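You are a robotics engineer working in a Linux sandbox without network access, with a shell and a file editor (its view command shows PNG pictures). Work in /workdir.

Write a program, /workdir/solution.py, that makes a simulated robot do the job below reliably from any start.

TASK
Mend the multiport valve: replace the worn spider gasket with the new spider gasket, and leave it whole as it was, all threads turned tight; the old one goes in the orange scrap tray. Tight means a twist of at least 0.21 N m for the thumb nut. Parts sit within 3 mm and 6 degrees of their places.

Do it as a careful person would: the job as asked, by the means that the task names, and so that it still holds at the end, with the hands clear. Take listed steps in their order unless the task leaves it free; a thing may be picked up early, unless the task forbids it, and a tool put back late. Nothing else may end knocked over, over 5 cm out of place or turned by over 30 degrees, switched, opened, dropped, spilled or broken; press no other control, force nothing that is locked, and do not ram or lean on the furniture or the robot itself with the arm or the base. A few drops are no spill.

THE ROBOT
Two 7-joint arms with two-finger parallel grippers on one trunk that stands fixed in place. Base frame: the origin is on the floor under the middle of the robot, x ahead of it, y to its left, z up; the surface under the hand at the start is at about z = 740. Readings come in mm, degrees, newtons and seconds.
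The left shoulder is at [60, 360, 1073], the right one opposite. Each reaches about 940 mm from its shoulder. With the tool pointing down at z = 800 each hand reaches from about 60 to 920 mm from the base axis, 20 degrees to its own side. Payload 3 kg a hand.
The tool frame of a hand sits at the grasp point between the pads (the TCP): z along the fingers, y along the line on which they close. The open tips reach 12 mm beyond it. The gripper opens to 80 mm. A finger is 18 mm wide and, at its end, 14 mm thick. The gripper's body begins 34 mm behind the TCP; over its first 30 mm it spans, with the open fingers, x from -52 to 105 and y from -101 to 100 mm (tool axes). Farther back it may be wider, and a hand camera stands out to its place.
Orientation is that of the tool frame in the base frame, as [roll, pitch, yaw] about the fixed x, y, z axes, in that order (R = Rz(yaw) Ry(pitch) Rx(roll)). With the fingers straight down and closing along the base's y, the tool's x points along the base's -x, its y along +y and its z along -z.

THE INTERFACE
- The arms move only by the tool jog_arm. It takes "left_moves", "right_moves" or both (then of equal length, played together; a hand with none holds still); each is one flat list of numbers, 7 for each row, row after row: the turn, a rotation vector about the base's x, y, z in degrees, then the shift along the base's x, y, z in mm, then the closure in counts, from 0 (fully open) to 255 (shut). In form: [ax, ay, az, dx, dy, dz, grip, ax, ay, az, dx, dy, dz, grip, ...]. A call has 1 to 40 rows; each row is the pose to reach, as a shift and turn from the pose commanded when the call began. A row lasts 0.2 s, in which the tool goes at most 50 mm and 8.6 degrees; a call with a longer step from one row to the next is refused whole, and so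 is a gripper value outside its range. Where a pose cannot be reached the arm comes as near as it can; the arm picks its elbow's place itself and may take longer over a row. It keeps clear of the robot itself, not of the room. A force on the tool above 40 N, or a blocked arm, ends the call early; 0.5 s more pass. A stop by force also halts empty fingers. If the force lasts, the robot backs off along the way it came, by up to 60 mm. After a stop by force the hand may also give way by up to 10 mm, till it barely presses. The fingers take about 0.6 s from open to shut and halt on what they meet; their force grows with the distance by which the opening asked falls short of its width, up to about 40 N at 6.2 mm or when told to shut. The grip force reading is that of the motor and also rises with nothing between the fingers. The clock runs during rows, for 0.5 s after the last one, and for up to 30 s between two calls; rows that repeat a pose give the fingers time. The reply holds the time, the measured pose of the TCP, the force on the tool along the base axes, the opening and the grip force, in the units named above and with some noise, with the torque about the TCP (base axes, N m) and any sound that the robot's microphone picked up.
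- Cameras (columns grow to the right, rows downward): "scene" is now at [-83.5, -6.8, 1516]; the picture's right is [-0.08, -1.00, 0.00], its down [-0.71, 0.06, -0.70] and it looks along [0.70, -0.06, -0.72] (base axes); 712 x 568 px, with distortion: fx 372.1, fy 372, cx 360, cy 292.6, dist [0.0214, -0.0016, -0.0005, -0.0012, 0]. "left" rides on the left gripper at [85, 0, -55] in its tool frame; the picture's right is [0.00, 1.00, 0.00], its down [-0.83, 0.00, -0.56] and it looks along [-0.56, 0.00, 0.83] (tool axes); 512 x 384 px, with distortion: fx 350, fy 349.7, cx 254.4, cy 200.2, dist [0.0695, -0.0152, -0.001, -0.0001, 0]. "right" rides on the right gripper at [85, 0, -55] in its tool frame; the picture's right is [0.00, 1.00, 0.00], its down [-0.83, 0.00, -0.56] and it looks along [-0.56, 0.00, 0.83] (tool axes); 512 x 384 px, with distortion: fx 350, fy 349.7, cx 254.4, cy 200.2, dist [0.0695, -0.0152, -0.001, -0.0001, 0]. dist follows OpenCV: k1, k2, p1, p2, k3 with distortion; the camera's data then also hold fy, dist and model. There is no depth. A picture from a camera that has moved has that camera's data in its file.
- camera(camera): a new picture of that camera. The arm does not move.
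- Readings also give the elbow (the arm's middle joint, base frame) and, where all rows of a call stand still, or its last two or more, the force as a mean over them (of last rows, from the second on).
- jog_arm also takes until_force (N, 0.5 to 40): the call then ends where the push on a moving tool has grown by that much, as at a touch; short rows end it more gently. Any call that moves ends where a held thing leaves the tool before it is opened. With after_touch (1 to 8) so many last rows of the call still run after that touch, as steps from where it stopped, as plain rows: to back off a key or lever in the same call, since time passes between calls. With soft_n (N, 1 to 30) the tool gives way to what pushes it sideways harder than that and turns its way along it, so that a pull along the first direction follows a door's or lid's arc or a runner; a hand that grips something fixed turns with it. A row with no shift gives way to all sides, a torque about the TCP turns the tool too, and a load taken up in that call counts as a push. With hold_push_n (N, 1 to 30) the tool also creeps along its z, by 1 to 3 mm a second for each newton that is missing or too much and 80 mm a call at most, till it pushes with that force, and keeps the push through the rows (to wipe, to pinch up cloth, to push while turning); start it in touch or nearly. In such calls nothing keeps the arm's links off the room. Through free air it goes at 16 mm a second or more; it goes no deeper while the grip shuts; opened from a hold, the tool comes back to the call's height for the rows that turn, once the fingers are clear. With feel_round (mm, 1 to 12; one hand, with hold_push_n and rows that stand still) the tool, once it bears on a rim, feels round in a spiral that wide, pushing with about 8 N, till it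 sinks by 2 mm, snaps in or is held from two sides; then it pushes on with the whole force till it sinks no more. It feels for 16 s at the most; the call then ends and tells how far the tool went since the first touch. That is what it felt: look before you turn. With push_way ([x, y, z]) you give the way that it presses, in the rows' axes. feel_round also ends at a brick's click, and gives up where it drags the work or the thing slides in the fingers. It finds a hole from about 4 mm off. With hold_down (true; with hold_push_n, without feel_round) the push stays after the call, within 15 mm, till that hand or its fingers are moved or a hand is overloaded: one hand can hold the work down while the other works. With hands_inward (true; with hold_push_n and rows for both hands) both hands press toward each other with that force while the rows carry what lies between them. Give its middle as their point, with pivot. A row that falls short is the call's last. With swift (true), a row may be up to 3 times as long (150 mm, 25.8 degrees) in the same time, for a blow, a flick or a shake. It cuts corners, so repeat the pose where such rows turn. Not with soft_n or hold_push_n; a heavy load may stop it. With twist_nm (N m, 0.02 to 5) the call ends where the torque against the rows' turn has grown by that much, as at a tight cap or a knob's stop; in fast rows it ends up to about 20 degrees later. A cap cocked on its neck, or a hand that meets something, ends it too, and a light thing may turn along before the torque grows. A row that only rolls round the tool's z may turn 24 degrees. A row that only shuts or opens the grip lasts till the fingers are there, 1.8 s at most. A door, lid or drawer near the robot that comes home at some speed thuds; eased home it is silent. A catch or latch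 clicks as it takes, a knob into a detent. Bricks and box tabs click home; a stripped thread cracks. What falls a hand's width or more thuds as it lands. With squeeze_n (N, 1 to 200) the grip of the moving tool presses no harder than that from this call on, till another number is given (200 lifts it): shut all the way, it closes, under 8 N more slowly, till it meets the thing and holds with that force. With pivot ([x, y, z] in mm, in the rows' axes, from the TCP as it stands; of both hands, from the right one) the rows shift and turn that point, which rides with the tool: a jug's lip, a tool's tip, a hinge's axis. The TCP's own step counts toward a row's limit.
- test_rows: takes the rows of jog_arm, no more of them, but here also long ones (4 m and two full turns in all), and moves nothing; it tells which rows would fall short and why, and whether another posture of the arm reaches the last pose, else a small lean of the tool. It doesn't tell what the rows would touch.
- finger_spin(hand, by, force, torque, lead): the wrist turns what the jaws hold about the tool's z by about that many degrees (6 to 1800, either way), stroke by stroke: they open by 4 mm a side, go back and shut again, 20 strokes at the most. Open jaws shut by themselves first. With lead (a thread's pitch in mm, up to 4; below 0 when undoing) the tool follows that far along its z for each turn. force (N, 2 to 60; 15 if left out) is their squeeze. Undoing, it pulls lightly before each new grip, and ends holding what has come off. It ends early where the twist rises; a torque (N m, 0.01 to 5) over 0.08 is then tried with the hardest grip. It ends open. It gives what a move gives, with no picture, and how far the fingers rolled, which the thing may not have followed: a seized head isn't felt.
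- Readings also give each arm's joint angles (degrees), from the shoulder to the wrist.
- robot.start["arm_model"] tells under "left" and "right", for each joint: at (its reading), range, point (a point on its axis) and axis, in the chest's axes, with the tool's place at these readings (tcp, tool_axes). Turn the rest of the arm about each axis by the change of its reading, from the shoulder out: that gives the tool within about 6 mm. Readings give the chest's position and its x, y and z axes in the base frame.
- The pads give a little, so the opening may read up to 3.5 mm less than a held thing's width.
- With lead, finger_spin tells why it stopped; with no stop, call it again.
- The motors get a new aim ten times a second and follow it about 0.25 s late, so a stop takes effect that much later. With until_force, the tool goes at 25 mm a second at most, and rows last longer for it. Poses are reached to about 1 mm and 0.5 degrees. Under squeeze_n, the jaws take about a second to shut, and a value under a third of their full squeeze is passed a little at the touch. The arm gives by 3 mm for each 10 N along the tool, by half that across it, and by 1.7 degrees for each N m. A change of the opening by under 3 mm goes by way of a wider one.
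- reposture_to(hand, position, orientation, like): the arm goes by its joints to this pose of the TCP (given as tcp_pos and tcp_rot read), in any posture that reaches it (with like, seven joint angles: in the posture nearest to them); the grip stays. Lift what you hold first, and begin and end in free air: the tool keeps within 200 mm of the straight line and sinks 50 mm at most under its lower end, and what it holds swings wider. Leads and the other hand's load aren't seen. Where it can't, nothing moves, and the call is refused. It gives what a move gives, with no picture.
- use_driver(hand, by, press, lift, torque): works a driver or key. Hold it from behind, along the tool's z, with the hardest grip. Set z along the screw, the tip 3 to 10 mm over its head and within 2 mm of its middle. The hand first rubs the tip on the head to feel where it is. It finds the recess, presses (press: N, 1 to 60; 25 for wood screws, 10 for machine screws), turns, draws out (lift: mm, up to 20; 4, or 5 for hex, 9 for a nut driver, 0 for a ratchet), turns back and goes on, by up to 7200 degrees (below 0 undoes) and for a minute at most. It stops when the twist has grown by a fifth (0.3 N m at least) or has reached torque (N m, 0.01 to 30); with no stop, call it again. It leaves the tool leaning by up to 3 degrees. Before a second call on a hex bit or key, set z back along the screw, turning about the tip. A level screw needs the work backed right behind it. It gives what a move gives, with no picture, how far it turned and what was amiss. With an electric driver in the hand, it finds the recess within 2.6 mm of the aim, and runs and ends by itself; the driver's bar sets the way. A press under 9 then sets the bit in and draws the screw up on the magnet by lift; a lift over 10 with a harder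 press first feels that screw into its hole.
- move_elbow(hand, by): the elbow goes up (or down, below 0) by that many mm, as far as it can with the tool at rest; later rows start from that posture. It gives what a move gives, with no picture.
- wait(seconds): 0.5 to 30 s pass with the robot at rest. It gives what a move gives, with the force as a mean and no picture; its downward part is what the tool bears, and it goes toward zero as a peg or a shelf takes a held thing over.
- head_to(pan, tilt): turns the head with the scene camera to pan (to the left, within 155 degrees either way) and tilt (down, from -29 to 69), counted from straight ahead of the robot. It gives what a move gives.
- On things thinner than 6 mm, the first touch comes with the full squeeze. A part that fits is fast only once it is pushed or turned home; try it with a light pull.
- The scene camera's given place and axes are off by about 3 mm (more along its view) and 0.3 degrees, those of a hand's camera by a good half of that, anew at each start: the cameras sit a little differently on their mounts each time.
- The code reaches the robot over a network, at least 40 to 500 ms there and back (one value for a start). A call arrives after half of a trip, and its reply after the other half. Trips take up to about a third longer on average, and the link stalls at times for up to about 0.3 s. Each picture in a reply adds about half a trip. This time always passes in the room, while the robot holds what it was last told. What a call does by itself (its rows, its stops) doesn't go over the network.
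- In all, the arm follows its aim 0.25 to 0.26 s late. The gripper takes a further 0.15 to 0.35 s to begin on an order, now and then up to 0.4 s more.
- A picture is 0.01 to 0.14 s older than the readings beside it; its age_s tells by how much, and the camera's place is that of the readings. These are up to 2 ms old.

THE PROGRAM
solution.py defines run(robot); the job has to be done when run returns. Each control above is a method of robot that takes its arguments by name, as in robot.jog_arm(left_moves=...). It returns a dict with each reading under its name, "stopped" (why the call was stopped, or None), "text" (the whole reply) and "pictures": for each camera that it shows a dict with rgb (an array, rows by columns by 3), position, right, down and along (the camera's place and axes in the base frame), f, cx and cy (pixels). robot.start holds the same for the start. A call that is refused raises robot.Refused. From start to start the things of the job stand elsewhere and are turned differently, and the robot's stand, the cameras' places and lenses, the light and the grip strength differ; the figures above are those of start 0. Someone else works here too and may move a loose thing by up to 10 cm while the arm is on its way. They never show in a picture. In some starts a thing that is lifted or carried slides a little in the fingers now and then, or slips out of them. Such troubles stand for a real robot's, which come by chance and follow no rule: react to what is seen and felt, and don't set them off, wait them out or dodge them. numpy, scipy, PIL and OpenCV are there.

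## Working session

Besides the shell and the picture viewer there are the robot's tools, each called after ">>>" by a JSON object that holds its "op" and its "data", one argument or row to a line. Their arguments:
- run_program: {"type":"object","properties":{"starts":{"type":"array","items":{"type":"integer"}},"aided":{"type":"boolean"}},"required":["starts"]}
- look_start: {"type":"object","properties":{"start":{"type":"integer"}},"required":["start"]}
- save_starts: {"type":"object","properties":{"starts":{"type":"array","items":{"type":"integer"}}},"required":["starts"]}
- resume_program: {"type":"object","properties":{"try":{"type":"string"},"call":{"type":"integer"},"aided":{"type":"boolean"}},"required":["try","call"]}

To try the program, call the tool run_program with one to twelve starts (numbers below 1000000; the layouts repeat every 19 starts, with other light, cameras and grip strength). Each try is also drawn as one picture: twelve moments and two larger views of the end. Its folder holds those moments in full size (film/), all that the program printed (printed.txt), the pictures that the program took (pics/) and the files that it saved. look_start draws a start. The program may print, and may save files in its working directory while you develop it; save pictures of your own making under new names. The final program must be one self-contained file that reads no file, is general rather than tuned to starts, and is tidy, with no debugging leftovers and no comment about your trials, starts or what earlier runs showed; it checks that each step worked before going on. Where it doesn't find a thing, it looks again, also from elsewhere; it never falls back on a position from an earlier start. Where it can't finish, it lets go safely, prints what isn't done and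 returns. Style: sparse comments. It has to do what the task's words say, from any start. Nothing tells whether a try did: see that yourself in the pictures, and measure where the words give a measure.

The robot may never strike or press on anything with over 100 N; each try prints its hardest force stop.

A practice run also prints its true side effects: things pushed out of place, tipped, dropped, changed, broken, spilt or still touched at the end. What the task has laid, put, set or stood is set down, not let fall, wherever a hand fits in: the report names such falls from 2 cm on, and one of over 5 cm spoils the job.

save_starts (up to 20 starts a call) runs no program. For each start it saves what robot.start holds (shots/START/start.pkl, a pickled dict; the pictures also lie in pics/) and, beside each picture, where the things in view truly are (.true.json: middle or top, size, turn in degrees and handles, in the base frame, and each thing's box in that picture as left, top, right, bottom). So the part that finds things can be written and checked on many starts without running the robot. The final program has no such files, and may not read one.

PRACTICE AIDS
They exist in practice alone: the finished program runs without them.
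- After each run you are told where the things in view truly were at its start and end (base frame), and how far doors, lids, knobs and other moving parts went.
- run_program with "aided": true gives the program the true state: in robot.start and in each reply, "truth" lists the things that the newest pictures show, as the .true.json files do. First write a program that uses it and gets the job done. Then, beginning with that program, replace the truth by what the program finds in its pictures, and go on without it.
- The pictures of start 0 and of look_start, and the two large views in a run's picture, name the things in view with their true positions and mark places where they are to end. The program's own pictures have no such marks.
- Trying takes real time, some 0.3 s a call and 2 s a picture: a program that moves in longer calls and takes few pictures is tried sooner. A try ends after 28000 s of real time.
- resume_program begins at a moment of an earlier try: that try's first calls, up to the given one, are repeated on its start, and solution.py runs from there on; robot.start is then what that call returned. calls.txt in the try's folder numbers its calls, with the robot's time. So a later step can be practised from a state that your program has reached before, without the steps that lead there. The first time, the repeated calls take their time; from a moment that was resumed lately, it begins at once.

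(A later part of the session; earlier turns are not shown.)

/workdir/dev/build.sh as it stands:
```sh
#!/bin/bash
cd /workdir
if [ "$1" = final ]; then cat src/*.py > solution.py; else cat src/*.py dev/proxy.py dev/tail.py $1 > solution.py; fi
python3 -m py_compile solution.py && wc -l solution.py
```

```bash
cd /workdir && head -c 29000 src/e_job.py
```

```text
# ---------------------------------------------------------------- the bench

class Bench:
    """What stands where, and how to look and move among it."""

    def __init__(self, robot):
        self.robot = robot
        self.left, self.right = Arm(robot, 'left'), Arm(robot, 'right')
        self.out = None
        self.scene_mount = np.zeros(6)
        self.valve, self.table = None, 740.0
        self.places = self.room = None
        self.fixtures, self.things = np.array([(0, 0, 5000, self.table + 200)]), []

    def posts(self, but=None, wander=0.0):
        """All that may be in the way, the table first; what is loose is widened by wander."""
        held = (self.left.load, self.right.load, but)
        return np.vstack([self.fixtures] + [placed(t.posts, t.pose) + (0, 0, 0 if t.fitted else wander, 0)
                                            for t in self.things if t not in held])

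    def bring_out(self, arm):
        if self.out not in (None, arm):
            self.withdraw(self.out)
        self.out = arm

    def withdraw(self, arm):
        self.out = arm
        self.travel(arm, tool_at((310, 540 * arm.sign, 1020)), None if arm.load else 80)
        self.out = None

    def route(self, arm, T):
        """Waypoints up, across and down to a tool pose, over all that is in between."""
        start, end = np.array([*arm.p, arm.yaw, arm.lean]), np.hstack(arm.aim(T))
        if flat(end - start) < 15 and flat((end - start)[3:]) < 12:
            return [start, end]
        way = [start, end]
        if abs(end[3] - start[3]) > 40 and min(start[4], end[4]) < -15:
            inner = (start + end)[:2] / 2 - arm.shoulder[:2]
            inner = arm.shoulder[:2] + inner * min(1, 700 / flat(inner))
            way[1:1] = [np.array([*inner, 0, yaw, 0]) for yaw in (start[3], end[3])]
        posts, bulk, height = self.posts(wander=100), arm.bulk, 0
        for a, b in zip(way, way[1:]):
            for x, y, _, yaw, lean in np.linspace(a, b, 20):
                points = apply(tool_at((x, y, 0), yaw, lean), bulk)
                height = max(height, (posts[:, 3] - points[:, 2:])[beside(points, posts) < 20].max())
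        height += 25 if arm.load else 15
        return [start] + [np.array([x, y, max(z, height), yaw, lean]) for x, y, z, yaw, lean in way] + [end]

    def travel(self, arm, T, jaws=None):
        self.bring_out(arm)
        way, rows = self.route(arm, T), []
        for i, (last, point) in enumerate(zip(way, way[1:])):
            if np.abs(point - last).max() > 1e-6:
                rows = arm.leg(rows, point[:3], *point[3:], jaws if i else None, 30 if arm.load else 45, rest=1)
        if not arm.play(arm.leg(rows, jaws=jaws)):
            raise Mishap(f'the {arm.side} hand has met something on its way')

    def scene(self, pan, tilt):
        self.robot.head_to(pan=pan, tilt=tilt)
        return View(self.robot.camera(camera='scene')['pictures']['scene'], self.scene_mount)

    def look(self, arm, target, distance=230, turn=0.0, leans=(0, 12, 24)):
        """A hand picture of a point, from the nearest clear place that the arm reaches, or None."""
        for more in (0, 40, 80, 130):
            for lean in leans:
                T = arm.viewpoint(target, distance + more, arm.bearing(target) + turn, lean)
                if arm.spare(T) > 3 and clearance(apply(T, arm.bulk), self.posts()) > 20:
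                    self.travel(arm, T, None if arm.load else 80)
                    return arm.snap()
        return None

    def is_other(self, thing, pose):
        others = [t for t in self.things if type(t) is type(thing) and t is not thing]
        return any(np.linalg.norm((t.pose - pose)[:3, 3]) < 20 for t in others)

    def spot(self, view, thing, guess):
        """The upright thing's pose in a view, as near to guess as may be, or None."""
        x, y, z = guess[:3, 3]
        for level in (z, self.table) if z > self.table + 2 else (self.table,):
            guesses = turned(pose_at((x, y, level)), range(0, thing.symmetry, 6))
            found = search(view, thing.outline, guesses, 130, count=4)
            found = [fit([view], thing.outline, pose, thing.slack) for pose, _ in found]
            found = [pose for pose, share in found if share > thing.sure and not self.is_other(thing, pose)]
            if found:
                return min(found, key=lambda pose: apart(pose, guess))
        return None

    def glimpses(self, view, thing, level, count):
        """Where the scene camera may show the thing."""
        guesses = turned(pose_at((750, 0, level)), range(0, thing.symmetry, 9))
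        found = search(view, thing.outline, guesses, 650, 2.5, count)
        return [pose for pose, _ in found if not self.is_other(thing, pose)]

    def leads(self, thing, level):
        """Places to look for a thing, the likeliest first."""
        last = thing.pose
        yield last
        yield from (pose_at(polar(170, angle)) @ last for angle in (0, 180, 60, 120, 240, 300))
        for pan, tilt in ((0, 48), (25, 48), (-25, 48)):
            if self.out:
                self.withdraw(self.out)
            yield from self.glimpses(self.scene(pan, tilt), thing, level, 3)

    def locate(self, arm, thing, leads):
        """Finds a thing that stands upright; gives the view that shows it."""
        for guess in leads:
            for _ in range(3):
                view = self.look(arm, apply(guess, (0, 0, 15)))
                pose = view and self.spot(view, thing, guess)
                if pose is None:
                    break
                if apart(pose, guess) < 35:
                    thing.pose = pose
                    return view
                guess = pose
        raise Mishap(f'the {thing.name} is not seen where it was')

    def nearest(self, part, p):
        """The arms in the order in which they suit a place."""
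        return sorted((self.left, self.right), key=lambda arm: flat(p - arm.shoulder) - 150 * (arm is part.arm))

    def find(self, part):
        """Finds a part however it lies, from a view straight down and one aslant."""
        for guess in self.leads(part, self.table):
            floor = np.append(guess[:2, 3], self.table)
            arm, posts = self.nearest(part, floor)[0], self.posts(but=part)
            view = self.look(arm, floor, 380, 180, (-30, -40))
            top = min(posts[beside(floor[None], posts)[0] < 200, 3].max(), self.table + 140)
            found = sorted(sightings(view, part, floor, top), key=lambda match: -match[1]) if view else []
            found = [pose for pose, share in found if share > 0.4 and not self.is_other(part, pose)][:6]
            for turn in (0, -70, 70, 140) if found else ():
                aslant = self.look(arm, part.middle(found[0]), 210, -arm.sign * turn)
                fits = [fit_freely([view, aslant], part, pose) for pose in found] if aslant else []
                pose, share = max(fits, key=lambda match: match[1], default=(None, 0))
                if share > part.plain and not self.is_other(part, pose):
                    part.pose = pose
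                    return
        raise Impasse(f'the {part.name} is not found')

    def tour(self, arm, pose, stops):
        """Pictures of the valve from several sides."""
        views = [self.look(arm, apply(pose, (0, 0, height)), distance, -arm.sign * turn)
                 for height, distance, turn in stops]
        return [view for view in views if view]

    def calibrate(self, arm, views, pose, slack):
        """Fits the valve and the place of the hand's camera together."""
        pose, share = fit(views, VALVE, pose, slack, mounts=[arm.mount]) if views else (pose, 0)
        if share < 0.55:
            raise Mishap('the valve is not seen clearly')
        return pose

    def touch(self, arm, p):
        """The height of the top near p, felt with the shut fingers."""
        self.travel(arm, tool_at(p + UP * 22, arm.bearing(p)), 0)
        if arm.go(p + UP * 4, step=1, until_force=4):
            raise Mishap('the fingers feel nothing where they should')
        height = arm.p[2] - 12
        arm.go(p + UP * 25)
        return height

    def survey(self):
        """Finds the valve and what stands round it; gives the arm that is nearer and the scene."""
        for arm in (self.left, self.right):
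            self.withdraw(arm)
        guesses = turned(pose_at((750, 0, self.table)), range(0, 360, 8))
        for pan, tilt in ((0, 48), (25, 48), (-25, 48), (0, 60)):
            scene = self.scene(pan, tilt)
            [(rough, score)] = search(scene, VALVE, guesses, 650, 3)
            if score > 0.4:
                break
        else:
            raise Mishap('the valve is not found')
        guesses = turned(pose_at(rough[:3, 3] + (200, 0, 0)), range(-40, 41, 4))
        [(leaflet, score)] = search(scene, LEAFLET, guesses, 300, 4)
        leaflet, _ = fit([scene], LEAFLET, leaflet, (8, 8, 0.5, 0.01, 0.01, 5), reaches=(5, 3, 2.5))
        standing = placed(LEAFLET_POSTS if score > 0.35 else [], leaflet)
        self.fixtures = np.vstack([(0, 0, 5000, self.table), standing, placed([(0, 0, 120, 165)], rough)])

        near, far = (self.left, self.right) if rough[1, 3] > 0 else (self.right, self.left)
        views = self.tour(near, rough, [(110, 280, -40)])
        if not views:
            raise Mishap('the valve is out of reach')
        [(pose, _)] = search(views[0], VALVE, turned(rough, range(-12, 13, 3)), 50)
        pose, _ = fit(views, VALVE, pose, (5, 5, 10, 0.01, 0.01, 3))
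        views += self.tour(near, pose, [(150, 150, turn) for turn in (-90, 180, 90, 0)])
        pose = self.calibrate(near, views, pose, (5, 5, 8, 0.01, 0.01, 3))
        pose[2, 3] = self.touch(near, apply(pose, polar(STUD_CIRCLE, 125 * near.sign, NUT_TOP))) - NUT_TOP
        pose = self.calibrate(near, views, pose, (5, 5, 0.1, 0.01, 0.01, 3))
        self.calibrate(far, self.tour(far, pose, [(110, 240, -35), (110, 300, 0), (110, 240, 35)]), pose, (0.01,) * 6)

        self.valve, self.table = pose, pose[2, 3]
        shift = pose[:3, 3] - rough[:3, 3]
        self.scene_mount[:3] += scene.given[:3, :3].T @ shift
        self.fixtures = np.vstack([(0, 0, 5000, self.table), placed(standing, pose_at(shift)),
                                   placed(BODY_POSTS, pose)])
        self.chart(scene)
        return near, scene

    def chart(self, scene, half=900, cell=5):
        """Notes the bare places on the table and how much room there is round each."""
        centre, ticks = self.valve[:3, 3], np.arange(-half, half + 1, cell)
        warm, seen = scene.overhead('warm', centre, half, cell)
        red, _ = scene.overhead('red', centre, half, cell)
        x, y = np.meshgrid(ticks, ticks)
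        ring = seen & (np.abs(np.hypot(x, y) - 150) < 8) & (x < 0)
        bare = seen & (warm > 0.5 * np.median(warm[ring])) & (red < np.median(red[ring]) + 0.15)
        _, patches = cv2.connectedComponents(bare.astype(np.uint8))
        top = np.argwhere(np.isin(patches, patches[ring & bare]))[:, ::-1].astype(np.int32)
        top = cv2.fillConvexPoly(np.zeros(bare.shape, np.uint8), cv2.convexHull(top), 1)
        room = cv2.distanceTransform(bare & cv2.erode(top, np.ones((13, 13))), cv2.DIST_L2, 5) * cell
        self.places = (np.dstack([x, y, 0 * x]) + centre)[::2, ::2][room[::2, ::2] > 25]
        self.room = RegularGridInterpolator((ticks + centre[0], ticks + centre[1]), room.T.astype(float),
                                            bounds_error=False, fill_value=0)


# ---------------------------------------------------------------- places and grips

class Planner(Bench):
    """Where parts can go and how the hands can take them."""
    chance = np.random.default_rng(0)

    def stance(self, part, pose, grip, margin=0.0):
        """Of a part's equal poses, the one that its arm takes best with this grip, and its merit."""
        others = self.posts(but=part)
        around = others[beside(pose[None, :3, 3], others)[0] > 0]
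        options = []
        for P in turned(pose, range(0, 360, part.symmetry)):
            T = P @ grip
            least, unhandy = part.arm.ease(T)
            if least > margin:
                least = min(least, clearance(apply(T, fingers(part.jaws)), around) - 3,
                            clearance(apply(T, HAND), np.vstack([others, placed(part.posts, P)])) - 3)
            least -= margin
            options.append((least if least <= 0 else 100 + min(least, 10) - unhandy, P))
        return max(options, key=lambda option: option[0])

    def best_grip(self, part):
        """The best usual grip on a part where it stands that also serves at its goal: merit, pose, grip."""
        options = []
        for place, yaw in part.grips:
            for lean in part.leans:
                grip = tool_at(place, yaw, lean)
                merit, pose = self.stance(part, part.pose, grip)
                if part.goal is not None:
                    merit = min(merit, self.stance(part, part.goal, grip)[0])
                options.append((merit - abs(lean) if merit > 0 else merit, pose, grip))
        return max(options, key=lambda option: option[0])

    def choose_grip(self, part):
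        merit, part.pose, part.grip = self.best_grip(part)
        if merit <= 0:
            raise Mishap(f'the hand cannot get at the {part.name}')

    def berth(self, part, grip, places, taken, margin):
        """The first of the places where the part and the hand have room, as a pose and a footprint."""
        footprint = part.posts + [(0, 0, 22, 0)]
        for turn in turned(pose_at(0, yaw_of(self.valve)), part.parked):
            free = places
            for x, y, r, _ in placed(footprint, turn):
                points = free + (x, y, 0)
                free = free[np.minimum(self.room(points[:, :2]), beside(points, taken).min(1)) > r + margin]
            for place in free[:300]:
                merit, pose = self.stance(part, pose_at(place) @ turn, grip, margin=10)
                if merit > 0:
                    return pose, placed(footprint, pose)
        return None, None

    def vacancy(self, part):
        """A bare place on the table for the part that leaves room for those still to come off."""
        reach = np.linalg.norm((self.places - part.arm.shoulder)[:, :2], axis=1)
        cost = np.linalg.norm(self.places - self.valve[:3, 3], axis=1) + 3 * np.maximum(reach - 700, 0)
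        places = self.places[[i for i in np.argsort(cost) if reach[i] < 785]]
        coming = [t for t in self.things if t.fitted and t is not part and not isinstance(t, Gasket)]
        queue = sorted([part] + coming, key=lambda other: -other.size)
        for wanted in (queue, [other for other in queue if other.size >= part.size], [part]):
            for margins in ((35, 22, 10), (22, 10), (10,)):
                taken, plan = self.posts(but=part)[1:], {}
                for other in wanted:
                    grip = part.grip if other is part else tool_at(*other.grips[0])
                    berths = (self.berth(other, grip, places, taken, margin) for margin in margins)
                    plan[other], footprint = next((b for b in berths if b[0] is not None), (None, None))
                    if footprint is None:
                        break
                    taken = np.vstack([taken, footprint])
                else:
                    return plan[part]
        raise Mishap(f'there is no room for the {part.name}')

    def first_reached(self, arm, options):
        """The best of (merit, tool pose, ...) that the arm gets to, or None."""
        for option in sorted(options, key=lambda option: -option[0])[:20]:
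            self.bring_out(arm)
            if arm.reaches(self.route(arm, option[1])[1:]):
                return option
        return None

    def pickups(self, arm, part):
        """Ways to take a part however it lies: merit, tool pose and grip."""
        posts, tips = self.posts(but=part), fingers(part.jaws + 8)
        for grip in part.holds():
            exact = part.pose @ grip
            p, yaw, lean = arm.aim(exact)
            if abs(exact[2, 1]) > 0.5 or not -56 < lean < 30 or clearance(apply(grip, HAND), part.posts) < 1:
                continue
            tip = lean_of(grip)
            worth = -100 * (not -61 < tip < 46) - abs(tip) / 3 - abs(lean) / 4 - 40 * abs(exact[2, 1])
            for turn in (0, -20, 20, -40, 40):
                for lift in np.arange(0, part.hull[:, 2].max() / 4, 1.5)[:7]:
                    T = tool_at(p + UP * lift, yaw + turn, lean)
                    spare, unhandy = arm.ease(T)
                    free = min(clearance(apply(T, tips), posts), clearance(apply(T, HAND), posts) - 3, spare - 4)
                    if free > 0.3:
                        merit = worth - abs(turn) - lift + min(free, 8) - unhandy + self.chance.normal(0, 3)
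                        yield merit, T, grip @ pose_at(exact[2, :3] * lift)
                        break

    def setdowns(self, arm, part):
        """Ways to put the load on a roomy place, upright if the hand can, else with its top toward its arm."""
        posts, places = self.posts()[1:], self.places[::7]
        free = np.minimum(self.room(places[:, :2]) + 40, beside(places, posts).min(1)).clip(0, 140)
        reach = np.max([np.linalg.norm((places - a.shoulder)[:, :2], axis=1) for a in (arm, part.arm)], 0)
        worth = free / 3 - np.linalg.norm(places - arm.p, axis=1) / 20 - np.maximum(reach - 700, 0) / 2
        tips, tip = fingers(part.jaws + 8), lean_of(part.grip)
        for i in np.argsort(-worth)[:8]:
            for lean in {0, *np.clip(tip, -45, (10, 20, 28, 34))}:
                for yaw in range(0, 360, 15):
                    T = tool_at(0, yaw, lean)
                    hull = apply(T @ inv(part.grip), part.hull)
                    T[:3, 3] = places[i] - (*hull[:, :2].mean(0), hull[:, 2].min())
                    pose, hull = T @ inv(part.grip), hull + T[:3, 3]
                    hand = np.vstack([apply(T, HAND) - UP * 3, apply(T, tips) + UP * 3])
                    spare, unhandy = arm.ease(T)
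                    if (spare < 5 or hand[:, 2].min() < self.table or self.room(hull[:, :2]).min() <= 0
                            or clearance(np.vstack([hand, hull]), posts) < 8):
                        continue
                    if tilt_of(pose) < 45:
                        amiss = 2 * tilt_of(pose) + abs(wrap(yaw_of(pose) - yaw_of(self.valve), part.symmetry)) / 8
                    else:
                        amiss = 150 + abs(tilt_of(pose) - 82) + 40 * pose[:3, 2] @ polar(1, arm.bearing(places[i]))
                    yield worth[i] - amiss - unhandy + self.chance.normal(0, 2), T


# ---------------------------------------------------------------- handling

class Hands(Planner):
    """Taking, setting down, fitting and turning."""
    TWIST = 0.36

    def descend(self, arm, part, T, short):
        """Lowers the open fingers round a part; they may stop short by so much."""
        arm.settle(raised(T, part.top + 22 - T[2, 3]))
        arm.go(T[:3, 3], step=4, until_force=5)
        if arm.p[2] > T[2, 3] + short:
            raise Mishap(f'the fingers have landed on something at the {part.name}')

    def reach_for(self, part):
        """Brings the open fingers round a part, after a last look from close by if it stands loose."""
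        arm = part.arm
        view = None if part.fitted else self.locate(arm, part, [part.pose])
        self.choose_grip(part)
        T = part.pose @ part.grip
        self.travel(arm, raised(T, part.top + 22 - T[2, 3]), part.jaws)
        if view:
            close = arm.snap()
            pose, share = fit([close], part.outline, part.pose, part.slack)
            if share < 0.45 or apart(pose, part.pose) > 3:
                raise Mishap(f'the {part.name} is no longer where it was')
            part.pose, _ = fit([view, close], part.outline, part.pose, part.slack)
        self.descend(arm, part, part.pose @ part.grip, 2.5)

    def check_hold(self, arm, part, play=2.5):
        if abs(arm.opening - part.width) > play:
            raise Mishap(f'the fingers have missed the {part.name}')

    def lift(self, arm, part, height):
        start = arm.p
        arm.load, part.fitted, part.astray = part, False, 1
        top = start + UP * height
        if not arm.go(top, step=5, until_force=15) and not arm.go(top, step=3, soft_n=2):
            arm.go(start, step=2, until_force=5)
            self.release(arm)
            raise Mishap(f'the {part.name} is stuck')

    def take(self, part):
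        arm = part.arm
        arm.set_jaws(0)
        self.check_hold(arm, part)
        if isinstance(part, Nut) and part.fitted:
            self.unscrew(arm, part)
        self.lift(arm, part, part.entry + 8 if part.fitted else 20)

    def release(self, arm):
        part = arm.unload()
        arm.set_jaws(arm.opening + part.jaws - part.width)

    def back_off(self, arm, part):
        arm.go(np.append(arm.p[:2], max(arm.p[2], part.top) + 22), step=10)

    def regard(self, arm):
        """Sees how the load sits in the fingers now."""
        part, view = arm.load, arm.snap()
        model, best, most = part.outline_held(view.tool @ inv(part.grip)), None, 0.4
        for x, z, tip in ((0, 0, 0), (5, 0, 0), (-5, 0, 0), (0, 6, 0), (0, -6, 0), (0, 14, 0), (0, 0, 7), (0, 0, -7)):
            start = view.tool @ nudge([x, 0, z, 0, tip, 0]) @ inv(part.grip)
            pose, share = fit([view], model, start, part.slide, view.tool, reaches=(20, 12, 7, 4, 2.5, 2.5))
            if share > most + 0.05:
                best, most = pose, share
        if best is not None:
            part.grip = inv(best) @ view.tool

    def hover(self, arm, goal, above):
        """Holds the load level and true over goal; gives the tool pose that has it there."""
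        part = arm.load
        _, goal = self.stance(part, goal, part.grip)
        self.travel(arm, raised(goal @ part.grip, above + 20))
        self.regard(arm)
        T = goal @ part.grip
        if arm.go(*arm.aim(raised(T, above)), step=5, rest=1, until_force=6):
            arm.settle(raised(T, above))
        return T

    def set_down(self, arm, goal):
        part = arm.load
        T = self.hover(arm, goal, 30)
        rows = arm.leg(arm.leg([], T[:3, 3] + UP * 10, step=5), T[:3, 3] - UP * 10, step=2)
        if arm.play(rows, until_force=3.5) or arm.p[2] > T[2, 3] + 6:
            raise Mishap(f'the {part.name} has not come down where it should')
        self.release(arm)
        part.pose = levelled(part.pose, goal[2, 3])
        self.back_off(arm, part)

    def sink(self, arm, part, T):
        """Lowers the load toward tool pose T, feeling for the way in; tells whether it got there."""
        for _ in range(3):
            arm.go(np.append(arm.p[:2], T[2, 3] - 5), step=2, until_force=5)
            gap = arm.p[2] - T[2, 3]
            if gap < part.leeway[1]:
                break
            arm.go(rest=2, hold_push_n=9, feel_round=4, push_way=[0, 0, -1])
            if arm.p[2] - T[2, 3] > gap - 1.5:
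                break
        return -3 < arm.p[2] - T[2, 3] < part.leeway[1]

    def seat(self, arm, part):
        for _ in range(3):
            T = self.hover(arm, part.seat, part.entry + 4)
            if self.sink(arm, part, T):
                break
            arm.go(np.append(arm.p[:2], T[2, 3] + part.entry + 8), step=5)
        else:
            raise Mishap(f'the {part.name} does not go home')
        self.release(arm)
        part.pose, part.fitted = part.seat, True

    def inspect(self, arm, part):
        """Looks whether a part that has been let go sits in its place."""
        view, model, home = arm.snap(), part.outline_at(part.seat), raised(part.seat, -part.run)
        part.pose, share = fit([view], model, home, (3,) * 6, pose_at(part.middle(home)))
        if share < 0.45 or not part.lies_at(part.seat):
            part.pose = home
            self.find(part)
        if not part.lies_at(part.seat):
            raise Mishap(f'the {part.name} does not sit right')
        part.pose = part.seat

    def swing(self, arm, p, lean):
        """The yaws between which the hand can turn a nut."""
        if abs(lean) < 15:
            return arm.yaw_range(p)
        back, posts = arm.bearing(p) - 180 * arm.sign, self.posts()
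        yaws = [yaw for yaw in back + arm.sign * np.arange(-33, 46, 2)
                if clearance(apply(tool_at(p, yaw, lean), HAND), posts) > 3]
        if len(yaws) < 10:
            raise Mishap('the hand has no room to turn')
        return min(yaws), max(yaws)

    def regrip(self, arm, nut, p, yaw, lean, then=None):
        """Lets go of a nut, takes it again at yaw and undoes it up to the yaw then."""
        pace, options = (23, {}) if abs(lean) < 15 else (16, {'swift': True})
        rows = arm.leg(arm.leg([], lean=lean), jaws=nut.jaws)
        rows = arm.leg(arm.leg(rows, p, yaw, turn=pace), jaws=0)
        if then is not None:
            rows = arm.leg(rows, p + UP * (then - yaw) / 360 * nut.pitch, then, turn=pace)
        if not arm.play(rows, **options):
            raise Mishap(f'the hand has met something at the {nut.name}')
        self.check_hold(arm, nut)

    def unscrew(self, arm, nut):
        p, handy, lean = arm.aim(nut.pose @ nut.grip)
        low, high = self.swing(arm, p, lean)
        limit = min(nut.turned, 0) - nut.thread
        while nut.turned > limit:
            if nut.turned <= 0:
                self.regrip(arm, nut, p, handy, lean)
                if arm.go(p + UP * 6, step=2, until_force=10):
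                    nut.turned = 0
                    return
                arm.go(p)
            self.regrip(arm, nut, p, low, lean, then=high)
            nut.turned -= high - low
        raise Mishap(f'the {nut.name} does not come free')

    def stands_twist(self, arm, nut, p, yaw, lean):
        """Turns a nut on in small steps; tells whether it bears the full twist at rest."""
        self.regrip(arm, nut, p, yaw, lean)
        for _ in range(10):
            arm.go(yaw=arm.yaw - 4, rest=3)
            nut.turned += 4
            if -arm.reading('moment')[2] > self.TWIST:
                return True
        return False

    def screw(self, arm, nut):
        self.choose_grip(nut)
        p, _, lean = arm.aim(nut.pose @ nut.grip)
        if abs(lean - arm.lean) > 15:
            self.back_off(arm, nut)
            self.reach_for(nut)
        arm.go(p, lean=lean)
        low, high = self.swing(arm, p, lean)
        nut.turned = 0
        while nut.turned < 1.6 * nut.thread:
            self.regrip(arm, nut, p, high, lean)
            pace = 8 if abs(lean) > 15 else 23 if nut.turned < nut.thread - 700 else 12
            free = arm.go(p - UP * (high - low) / 360 * nut.pitch, low, turn=pace, twist_nm=self.TWIST)
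            nut.turned += high - arm.yaw
            if not free and self.stands_twist(arm, nut, p, (low + high) / 2 + 20, lean):
                arm.set_jaws(nut.jaws)
                if nut.turned < 0.8 * nut.thread:
                    raise Mishap(f'the {nut.name} jams on its way down')
                return
        raise Mishap(f'the {nut.name} does not get tight')

    def lay(self, arm):
        """Sets the load down on a free place, or where it is if there is none."""
        part = arm.load
        option = self.first_reached(arm, self.setdowns(arm, part))
        if option:
            self.travel(arm, raised(option[1], 25))
        arm.go(np.append(arm.p[:2], option[1][2, 3] - 15 if option else self.table + 10), step=2, until_force=3.5)
        self.release(arm)
        self.back_off(arm, part)

    def free_hand(self):
        arm = self.out
        if arm and arm.load:
            self.lay(arm)
        elif arm:
            arm.set_jaws(arm.opening + 14)
            arm.go(arm.p + UP * 30, step=10)

    def rescue(self, part):
        """Finds a part that has gone astray and brings it to where it can be taken the usual way."""
        for _ in range(5):
            self.find(part)
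            part.fitted = part.lies_at(part.seat)
            height = part.pose[2, 3] - self.table
            standing = levelled(part.pose, self.table + (height if 2.5 < height < 25 else 0))
            if part.fitted or part.lies_at(standing) and part.astray < 3:
                part.pose = part.seat if part.fitted else standing
                if self.best_grip(part)[0] > 0:
                    return
            for arm in self.nearest(part, part.pose[:3, 3]):
                option = self.first_reached(arm, self.pickups(arm, part))
                if option:
                    break
            else:
                raise Mishap(f'the hands cannot get at the {part.name}')
            _, T, part.grip = option
            self.travel(arm, raised(T, part.top + 22 - T[2, 3]), part.jaws + 8)
            self.descend(arm, part, T, 6)
            arm.set_jaws(0)
            self.check_hold(arm, part, 0.35 * part.width)
            self.lift(arm, part, part.entr
```

```bash
cd /workdir && tail -c +29001 src/e_job.py; cat dev/tail.py dev/proxy.py dev/resume.sh
```

```text
y + 8)
            self.lay(arm)
        raise Mishap(f'the {part.name} cannot be stood up')


# ---------------------------------------------------------------- the job

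class Job(Hands):
    def __init__(self, robot):
        super().__init__(robot)
        self.handle, self.cover, self.rotor = Handle('handle'), Cover('cover'), Rotor('rotor')
        self.nuts = [Nut(f'thumb nut {i + 1}') for i in range(len(NUT_ANGLES))]
        self.worn, self.new, self.tray = Gasket('worn gasket'), Gasket('new gasket'), Tray('scrap tray')
        self.steps = [(self.take_off, part) for part in (self.handle, *self.nuts, self.cover, self.rotor)]
        self.steps += [(self.scrap, self.worn)]
        self.steps += [(self.put_on, part) for part in (self.new, self.rotor, self.cover, *self.nuts, self.handle)]

    def prepare(self):
        self.things = []
        near, scene = self.survey()
        offsets = dict(zip(self.nuts, [polar(STUD_CIRCLE, a) for a in NUT_ANGLES]))
        for part in (self.handle, *self.nuts, self.cover, self.rotor, self.worn):
            part.pose = part.seat = self.valve @ pose_at(offsets.get(part, 0) + UP * part.level)
            part.arm, part.fitted = near, True
            self.things.append(part)
        self.handle.pose = self.handle.seat @ nudge([0, 0, 0.3, 0, -3, 0])
        self.tray.pose = self.glimpses(scene, self.tray, self.table, 1)[0]
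        self.things.append(self.tray)
        self.new.pose = self.glimpses(scene, self.new, self.table + 20, 1)[0]
        for part, place in ((self.worn, self.tray.pose), (self.new, self.new.pose)):
            part.arm = self.left if place[1, 3] > self.valve[1, 3] else self.right
        self.locate(self.new.arm, self.new, self.leads(self.new, self.table + 20))
        self.new.seat = self.worn.seat
        self.fixtures = np.vstack([self.fixtures, placed(BOARD_POSTS, self.new.pose)])
        self.things.append(self.new)

    def take_off(self, part):
        self.reach_for(part)
        berth = self.vacancy(part)
        self.take(part)
        try:
            self.set_down(part.arm, berth)
        finally:
            if part.arm.load:
                self.fixtures = np.vstack([self.fixtures, placed([(0, 0, 1, 0)], berth)])

    def is_scrapped(self, part):
        self.locate(part.arm, self.tray, self.leads(self.tray, self.table))
        self.locate(part.arm, part, [part.pose])
        inside = (inv(self.tray.pose) @ part.pose)[:3, 3]
        return np.abs(inside[:2]).max() < 25 and inside[2] < self.tray.floor + 6

    def scrap(self, part):
        self.locate(part.arm, self.tray, self.leads(self.tray, self.table))
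        part.goal = pose_at(apply(self.tray.pose, UP * self.tray.floor), yaw_of(self.valve))
        self.reach_for(part)
        self.take(part)
        self.set_down(part.arm, part.goal)
        if not self.is_scrapped(part):
            raise Mishap(f'the {part.name} is not in the tray')

    def put_on(self, part):
        part.goal = part.seat
        self.reach_for(part)
        self.take(part)
        self.seat(part.arm, part)
        if isinstance(part, Nut):
            self.screw(part.arm, part)
        self.back_off(part.arm, part)
        self.inspect(part.arm, part)

    def attempt(self, step, part):
        if part.astray:
            self.rescue(part)
        part.astray += 1
        step(part)
        part.astray = 0

    def persist(self, tries, action, *arguments):
        for i in range(tries):
            try:
                if i:
                    self.free_hand()
                return action(*arguments)
            except (Mishap, self.robot.Refused) as trouble:
                print(f'Trouble: {trouble}.')
        raise Impasse('the trouble keeps coming back')

    def clear_away(self):
        if self.out:
            self.free_hand()
            self.withdraw(self.out)

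    def work(self):
        self.persist(3, self.prepare)
        while self.steps:
            self.persist(8, self.attempt, *self.steps[0])
            del self.steps[0]


def run(robot):
    job = Job(robot)
    try:
        job.work()
    except Impasse as impasse:
        undone = [f"{step.__name__.replace('_', ' ')} the {part.name}" for step, part in job.steps]
        print(f"Stopped: {impasse}. Not done: {', '.join(undone)}.")
    try:
        job.persist(4, job.clear_away)
    except Impasse:
        print('Not done: the hands are not clear.')
import traceback,functools,pickle,json
_run=run
def _tell(robot,part,pose=None):
    key={'thumb':'thumb nut','worn':'worn','new':'new spider','scrap':'orange'}.get(part.name.split()[0],part.name)
    pose=part.pose if pose is None else pose
    c=[o for o in robot.truth if key in o['name'] and 'centre' in o]
    if not c or pose is None: return ''
    off={'handle':(-36,0,12),'cover':(16,0,23.5),'rotor':(0,0,42),'thumb':(0,0,17),'scrap':(0,0,12.5)}.get(part.name.split()[0],(0,0,3.5))
    e=apply(pose,off); o=min(c,key=lambda o:np.linalg.norm(e-o['centre']))
    return f" | est-true {e-o['centre']} dyaw {wrap(yaw_of(pose)-o['yaw']-90,part.symmetry):.1f} true {o['centre']} yaw {o['yaw']+90} tilt {o['tilt']}"
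def _wrap(cls,name,after=None):
    f=getattr(cls,name)
    @functools.wraps(f)
    def g(self,*a,**k):
        names=[x.name for x in a if isinstance(x,Thing)]
        if after is None: log('==',name,*names)
        try: r=f(self,*a,**k)
        except (Mishap,Impasse) as m:
            if not getattr(m,'logged',0): log('!! MISHAP in',name,m); m.logged=1
            raise
        if after: after(self,r,*a)
        return r
    setattr(cls,name,g)
for n in ('take_off','put_on','scrap','take','seat','set_down','unscrew','screw','rescue','lay','free_hand','find'): _wrap(Job,n)
_wrap(Job,'calibrate',lambda s,r,arm,*a: log('-- calibrate',arm.side,show(r),'q',round(_q[-1],2),'mount',json.dumps(list(arm.mount))))
_wrap(Job,'locate',lambda s,r,arm,t,*a: log('-- locate',t.name,show(t.pose),_tell(s.robot,t)))
_wrap(Job,'find',lambda s,r,t: log('-- found',t.name,show(t.pose),'axis',t.pose[:3,2],_tell(s.robot,t)))
_wrap(Job,'reach_for',lambda s,r,t: log('-- reach_for',t.name,show(t.pose),'q',np.round(_q[-2:],2),_tell(s.robot,t)))
_wrap(Job,'vacancy',lambda s,r,t: log('-- vacancy',t.name,show(r)))
_wrap(Job,'stands_twist',lambda s,r,arm,t,*a: log('-- twist',r,t.turned))
_wrap(Job,'first_reached',lambda s,r,arm,o: log('-- option',arm.side,r and (round(r[0]),arm.aim(r[1]),len(r)>2 and lean_of(r[2]))))
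def _regard(s,r,arm):
    t=arm.load; nom=t.nominal; D=inv(t.grip)@nom
    log('-- regard',t.name,'slide',D[:3,3],Rotation.from_matrix(D[:3,:3]).as_rotvec(degrees=True),'q',np.round(_q[-8:],2),_tell(s.robot,t,arm.tool@inv(t.grip)))
_wrap(Job,'regard',_regard)
_wrap(Job,'choose_grip',lambda s,r,t: setattr(t,'nominal',t.grip))
_wrap(Job,'sink',lambda s,r,arm,t,T: log('-- sink',t.name,r,'off',arm.tool[:3,3]-T[:3,3]))
_wrap(Job,'spot',lambda s,r,v,t,g: log('-- spot',t.name,show(r),'q',np.round(_q[-4:],2)))
_wrap(Part,'lies_at',lambda s,r,g: log('-- lies_at',s.name,r,show(inv(g)@s.pose),'q',round(_q[-1],2),_tell(_robot[0],s)))
_fit=fit; _q=[0]; _robot=[]
def fit(*a,**k):
    r=_fit(*a,**k); _q.append(r[1]); return r
_ff=fit_freely
def fit_freely(views,part,pose):
    r=_ff(views,part,pose)
    if len(views)>1: log('   pair',part.middle(r[0]),f'tilt {tilt_of(r[0]):.0f} q {r[1]:.2f}')
    return r
_si=sightings
def sightings(*a):
    r=sorted(_si(*a),key=lambda m:-m[1]); log('-- sightings',*[f'{a[1].middle(T).round()} t{tilt_of(T):.0f} q{q:.2f};' for T,q in r[:5]]); return r
_print=print
def print(*a): _print(*a); log('PRINT',*a)
def run(robot):
    _robot.append(Proxy(robot))
    try: _run(_robot[0])
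    except Exception:
        log(traceback.format_exc()); raise

# checkpoints
import io,base64,zlib
RESUME=None
class _P(pickle.Pickler):
    def persistent_id(s,o):
        if isinstance(o,Proxy): return 'robot'
        if isinstance(o,type) and o.__name__ in globals() and o.__module__==Job.__module__: return 'C'+o.__name__
def _dump(job):
    for a in (job.left,job.right): a.reply={k:v for k,v in a.reply.items() if k not in('pictures','arm_model')}
    d=dict(job.__dict__); d['steps']=[(f.__name__,p) for f,p in job.steps]
    with open(f'state{job.robot.n}.pkl','wb') as f: _P(f).dump(d)
def _load(job,data):
    class U(pickle.Unpickler):
        def persistent_load(s,k): return job.robot if k=='robot' else globals()[k[1:]]
    job.__dict__.update(U(io.BytesIO(data)).load()); job.steps=[(getattr(job,f),p) for f,p in job.steps]
_persist,_prepare,_init=Job.persist,Job.prepare,Job.__init__
def _pe(s,tries,action,*a):
    if action.__name__=='attempt': log('== CHECKPOINT',14-len(s.steps),'call',s.robot.n); _dump(s)
    return _persist(s,tries,action,*a)
def _prep(s):
    if RESUME is None: _prepare(s)
def _in(s,robot):
    if RESUME is None: return _init(s,robot)
    s.robot=robot; robot.n=RESUME[0]; _load(s,zlib.decompress(base64.b64decode(RESUME[1])))
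Job.persist,Job.prepare,Job.__init__=_pe,_prep,_in

# ---- practice logging (not part of the program)
_log=open('log.txt','w',buffering=1)
np.set_printoptions(precision=2,suppress=True,linewidth=220)
def log(*a): _log.write(' '.join(str(x) for x in a)+'\n')
def show(T): return 'None' if T is None else f'{T[:3,3]} yaw {yaw_of(T):.1f} tilt {tilt_of(T):.1f}'
class Proxy:
    def __init__(s,r): s._r=r; s.start=r.start; s.Refused=r.Refused; s.n=0; s.truth=r.start.get('truth',[]); s.t=0; s.w=None
    def __getattr__(s,name):
        f=getattr(s._r,name)
        def call(**kw):
            try: rep=f(**kw)
            except s.Refused as e:
                log('REFUSED',name,e); raise
            s.n+=1
            if name=='test_rows':
                log(f'#{s.n} test_rows',rep['text'][:200]); return rep
            s.t=rep.get('time',s.t)
            sides=[d for d in ('left','right') if d+'_moves' in kw or d in (kw.get('camera'),kw.get('hand'))]
            opt={k:(len(v)//7 if k.endswith('moves') else v) for k,v in kw.items()}
            line=f"#{s.n} {s.t:.1f} {name[:3]} "+','.join(f'{k[:7]}={v}' for k,v in opt.items())
            for d in sides:
                if name!='camera': line+=f" p{rep[d+'_tcp_pos']} r{rep[d+'_tcp_rot']} F{rep[d+'_wrist_force']} Mz{rep[d+'_moment'][2]} w{rep[d+'_grip_width']} g{rep[d+'_grasp_force']} j7 {rep[d+'_joint angles'][6]}".replace(', ',' ')
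            log(line)
            if 'left_grip_width' in rep: s.w={d:rep[d+'_grip_width'] for d in ('left','right')}
            ex=[l for l in rep['text'].split('\n') if l.strip() and not l.startswith(('left_','right_','time','chest','head pan','stops so far','left joints allow','right joints allow'))]
            if ex and name!='camera': log('     >>',' | '.join(ex)[:170])
            if name=='camera' and 'truth' in rep:
                s.truth=rep['truth']
                import json
                open('truth.txt','a').write(json.dumps({'n':s.n,'truth':rep['truth'],'w':s.w})+'\n')
            return rep
        return call
    def tell(s,*names):
        for o in s.truth:
            if any(n in o['name'] for n in names) and 'centre' in o: log('   T',o['name'],o['centre'],'yaw',o['yaw'],'tilt',o['tilt'],o['foot_top_z'])
#!/bin/bash
# resume.sh RUN CALL [experiment]
cd /workdir
python3 -c "
import zlib,base64
print('RESUME=($2,%r)'%base64.b64encode(zlib.compress(open('runs/$1/state$2.pkl','rb').read())))" > /tmp/resume.py
cat src/*.py dev/proxy.py dev/tail.py /tmp/resume.py $3 > solution.py
python3 -m py_compile solution.py && wc -c solution.py
```

```bash
cd /workdir && dev/build.sh && ls runs | tail -5
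```

```text
1521 solution.py
018_start12
018_start17
018_start2
019_start2
020_start0
```

>>> {"op": "run_program", "data": {
  "starts": [0,2,12,17],
  "aided": true
}}

```text
start 0: the program ran to its end; ended at 2443 s after 1107 calls; force stops 6, the hardest at 47 N; side effects: none; picture: runs/021_start0/film.png
truly, at the start (base frame, mm): new spider gasket middle [660.0, -496.0, 763.0], turned -120.0 degrees; valve cover middle [696.0, -110.0, 851.0], turned -90.0 degrees; valve handle middle [644.0, -110.0, 887.0], turned -90.0 degrees; thumb nut middle [772.0, -110.0, 853.0], turned -90.0 degrees; thumb nut middle [627.0, -35.0, 853.0], turned -90.0 degrees; thumb nut middle [627.0, -185.0, 853.0], turned -90.0 degrees; scrap top [700.0, 290.0, 744.0], turned -90.0 degrees; orange scrap tray middle [700.0, 290.0, 752.0], turned -90.0 degrees; gasket board middle [660.0, -496.0, 750.0], turned -120.0 degrees
truly, at the end (base frame, mm): valve rotor middle [680.0, -110.0, 849.0], turned -89.0 degrees; valve cover middle [696.0, -109.0, 851.0], turned -90.0 degrees; valve handle middle [634.0, 130.0, 752.0], turned -90.0 degrees; thumb nut middle [772.0, -110.0, 853.0], turned -77.0 degrees; thumb nut middle [770.0, -379.0, 757.0], turned 111.0 degrees; thumb nut middle [810.0, -450.0, 757.0], turned 75.0 degrees; worn spider gasket middle [703.0, 292.0, 747.0], turned -91.0 degrees; scrap top [703.0, 294.0, 744.0], turned -91.0 degrees; gasket board middle [660.0, -495.0, 750.0], turned -120.0 degrees
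Trouble: the cover has slipped out.
Trouble: the rotor has slipped out.
Trouble: the thumb nut 1 does not get tight.
Trouble: the right hand has met something on its way.
Trouble: the right hand has met something on its way.
Trouble: the right hand has met something on its way.
Trouble: the thumb nut 1 has slipped out.
Trouble: the thumb nut 1 does not get tight.
Trouble: the hand has met something at the thumb nut 1.
Trouble: the hand has met something at the thumb nut 1.
Stopped: the trouble keeps coming back. Not done: put on the thumb nut 1, put on the thumb nut 2, put on the thumb nut 3, put on the handle.

start 2: the program ran to its end; ended at 1820 s after 736 calls; force stops 7, the hardest at 40 N; side effects: none; picture: runs/021_start2/film.png
truly, at the start (base frame, mm): new spider gasket middle [840.0, -533.0, 763.0], turned -65.0 degrees; valve cover middle [746.0, -110.0, 851.0], turned -90.0 degrees; valve handle middle [694.0, -110.0, 887.0], turned -90.0 degrees; thumb nut middle [822.0, -110.0, 853.0], turned -90.0 degrees; thumb nut middle [677.0, -35.0, 853.0], turned -90.0 degrees; thumb nut middle [677.0, -186.0, 853.0], turned -90.0 degrees; scrap top [750.0, 290.0, 744.0], turned -90.0 degrees
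truly, at the end (base frame, mm): valve rotor middle [730.0, -110.0, 849.0], turned -90.0 degrees; valve cover middle [746.0, -110.0, 851.0], turned -90.0 degrees; valve handle middle [665.0, 95.0, 752.0], turned -135.0 degrees; thumb nut middle [822.0, -110.0, 853.0], turned 84.0 degrees; thumb nut middle [730.0, -761.0, 757.0], turned 79.0 degrees; thumb nut middle [629.0, 40.0, 757.0], turned 45.0 degrees; worn spider gasket middle [750.0, 288.0, 747.0], turned -90.0 degrees; scrap top [750.0, 290.0, 744.0], turned -90.0 degrees
Trouble: the rotor has slipped out.
Trouble: the thumb nut 1 does not get tight.
Trouble: the hand has met something at the thumb nut 1.
Trouble: the hand has met something at the thumb nut 1.
Trouble: the hand has met something at the thumb nut 1.
Trouble: the hand has met something at the thumb nut 1.
Trouble: the hand has met something at the thumb nut 1.
Trouble: the hand has met something at the thumb nut 1.
Trouble: the hand has met something at the thumb nut 1.
Stopped: the trouble keeps coming back. Not done: put on the thumb nut 1, put on the thumb nut 2, put on the thumb nut 3, put on the handle.

start 12: the program ran to its end; ended at 1992 s after 824 calls; force stops 7, the hardest at 40 N; side effects: none; picture: runs/021_start12/film.png
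truly, at the start (base frame, mm): new spider gasket middle [783.0, -326.0, 763.0], turned -80.0 degrees; valve cover middle [796.0, -60.0, 851.0], turned -90.0 degrees; valve handle middle [744.0, -60.0, 887.0], turned -90.0 degrees; thumb nut middle [872.0, -60.0, 853.0], turned -90.0 degrees; thumb nut middle [727.0, 15.0, 853.0], turned -90.0 degrees; thumb nut middle [727.0, -135.0, 853.0], turned -90.0 degrees; scrap top [800.0, 340.0, 744.0], turned -90.0 degrees
truly, at the end (base frame, mm): valve rotor middle [780.0, -60.0, 849.0], turned -90.0 degrees; valve cover middle [797.0, -60.0, 851.0], turned -90.0 degrees; valve handle middle [650.0, 84.0, 752.0], turned 0.0 degrees; thumb nut middle [872.0, -60.0, 853.0], turned -21.0 degrees; thumb nut middle [727.0, 15.0, 853.0], turned 25.0 degrees; thumb nut middle [660.0, -380.0, 757.0], turned 75.0 degrees; worn spider gasket middle [798.0, 340.0, 747.0], turned -90.0 degrees; scrap top [800.0, 339.0, 744.0], turned -90.0 degrees
Trouble: the thumb nut 2 does not get tight.
Trouble: the hand has met something at the thumb nut 2.
Trouble: the hand has met something at the thumb nut 2.
Trouble: the hand has met something at the thumb nut 2.
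Trouble: the hand has met something at the thumb nut 2.
Trouble: the hand has met something at the thumb nut 2.
Trouble: the hand has met something at the thumb nut 2.
Trouble: the hand has met something at the thumb nut 2.
Stopped: the trouble keeps coming back. Not done: put on the thumb nut 2, put on the thumb nut 3, put on the handle.

start 17: the program ran to its end; ended at 1650 s after 736 calls; force stops 7, the hardest at 40 N; side effects: none; picture: runs/021_start17/film.png
truly, at the start (base frame, mm): new spider gasket middle [753.0, -397.0, 763.0], turned -123.0 degrees; valve cover middle [697.0, 40.0, 851.0], turned -90.0 degrees; valve handle middle [644.0, 40.0, 887.0], turned -90.0 degrees; thumb nut middle [772.0, 40.0, 853.0], turned -90.0 degrees; thumb nut middle [627.0, 115.0, 853.0], turned -90.0 degrees; thumb nut middle [627.0, -36.0, 853.0], turned -90.0 degrees; scrap top [700.0, 440.0, 744.0], turned -90.0 degrees; gasket board middle [753.0, -396.0, 750.0], turned -123.0 degrees; orange scrap tray middle [700.0, 440.0, 752.0], turned -90.0 degrees; leaflet middle [918.0, -44.0, 873.0], turned -87.0 degrees
truly, at the end (base frame, mm): valve rotor middle [681.0, 40.0, 849.0], turned -90.0 degrees; valve cover middle [698.0, 40.0, 851.0], turned -90.0 degrees; valve handle middle [716.0, 260.0, 752.0], turned -90.0 degrees; thumb nut middle [772.0, 40.0, 853.0], turned 81.0 degrees; thumb nut middle [590.0, -130.0, 757.0], turned -132.0 degrees; thumb nut middle [591.0, -211.0, 757.0], turned -164.0 degrees; worn spider gasket middle [699.0, 439.0, 747.0], turned -18.0 degrees; scrap top [700.0, 440.0, 744.0], turned -90.0 degrees
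Trouble: the thumb nut 1 does not get tight.
Trouble: the hand has met something at the thumb nut 1.
Trouble: the hand has met something at the thumb nut 1.
Trouble: the hand has met something at the thumb nut 1.
Trouble: the hand has met something at the thumb nut 1.
Trouble: the hand has met something at the thumb nut 1.
Trouble: the hand has met something at the thumb nut 1.
Trouble: the hand has met something at the thumb nut 1.
Stopped: the trouble keeps coming back. Not done: put on the thumb nut 1, put on the thumb nut 2, put on the thumb nut 3, put on the handle.
```

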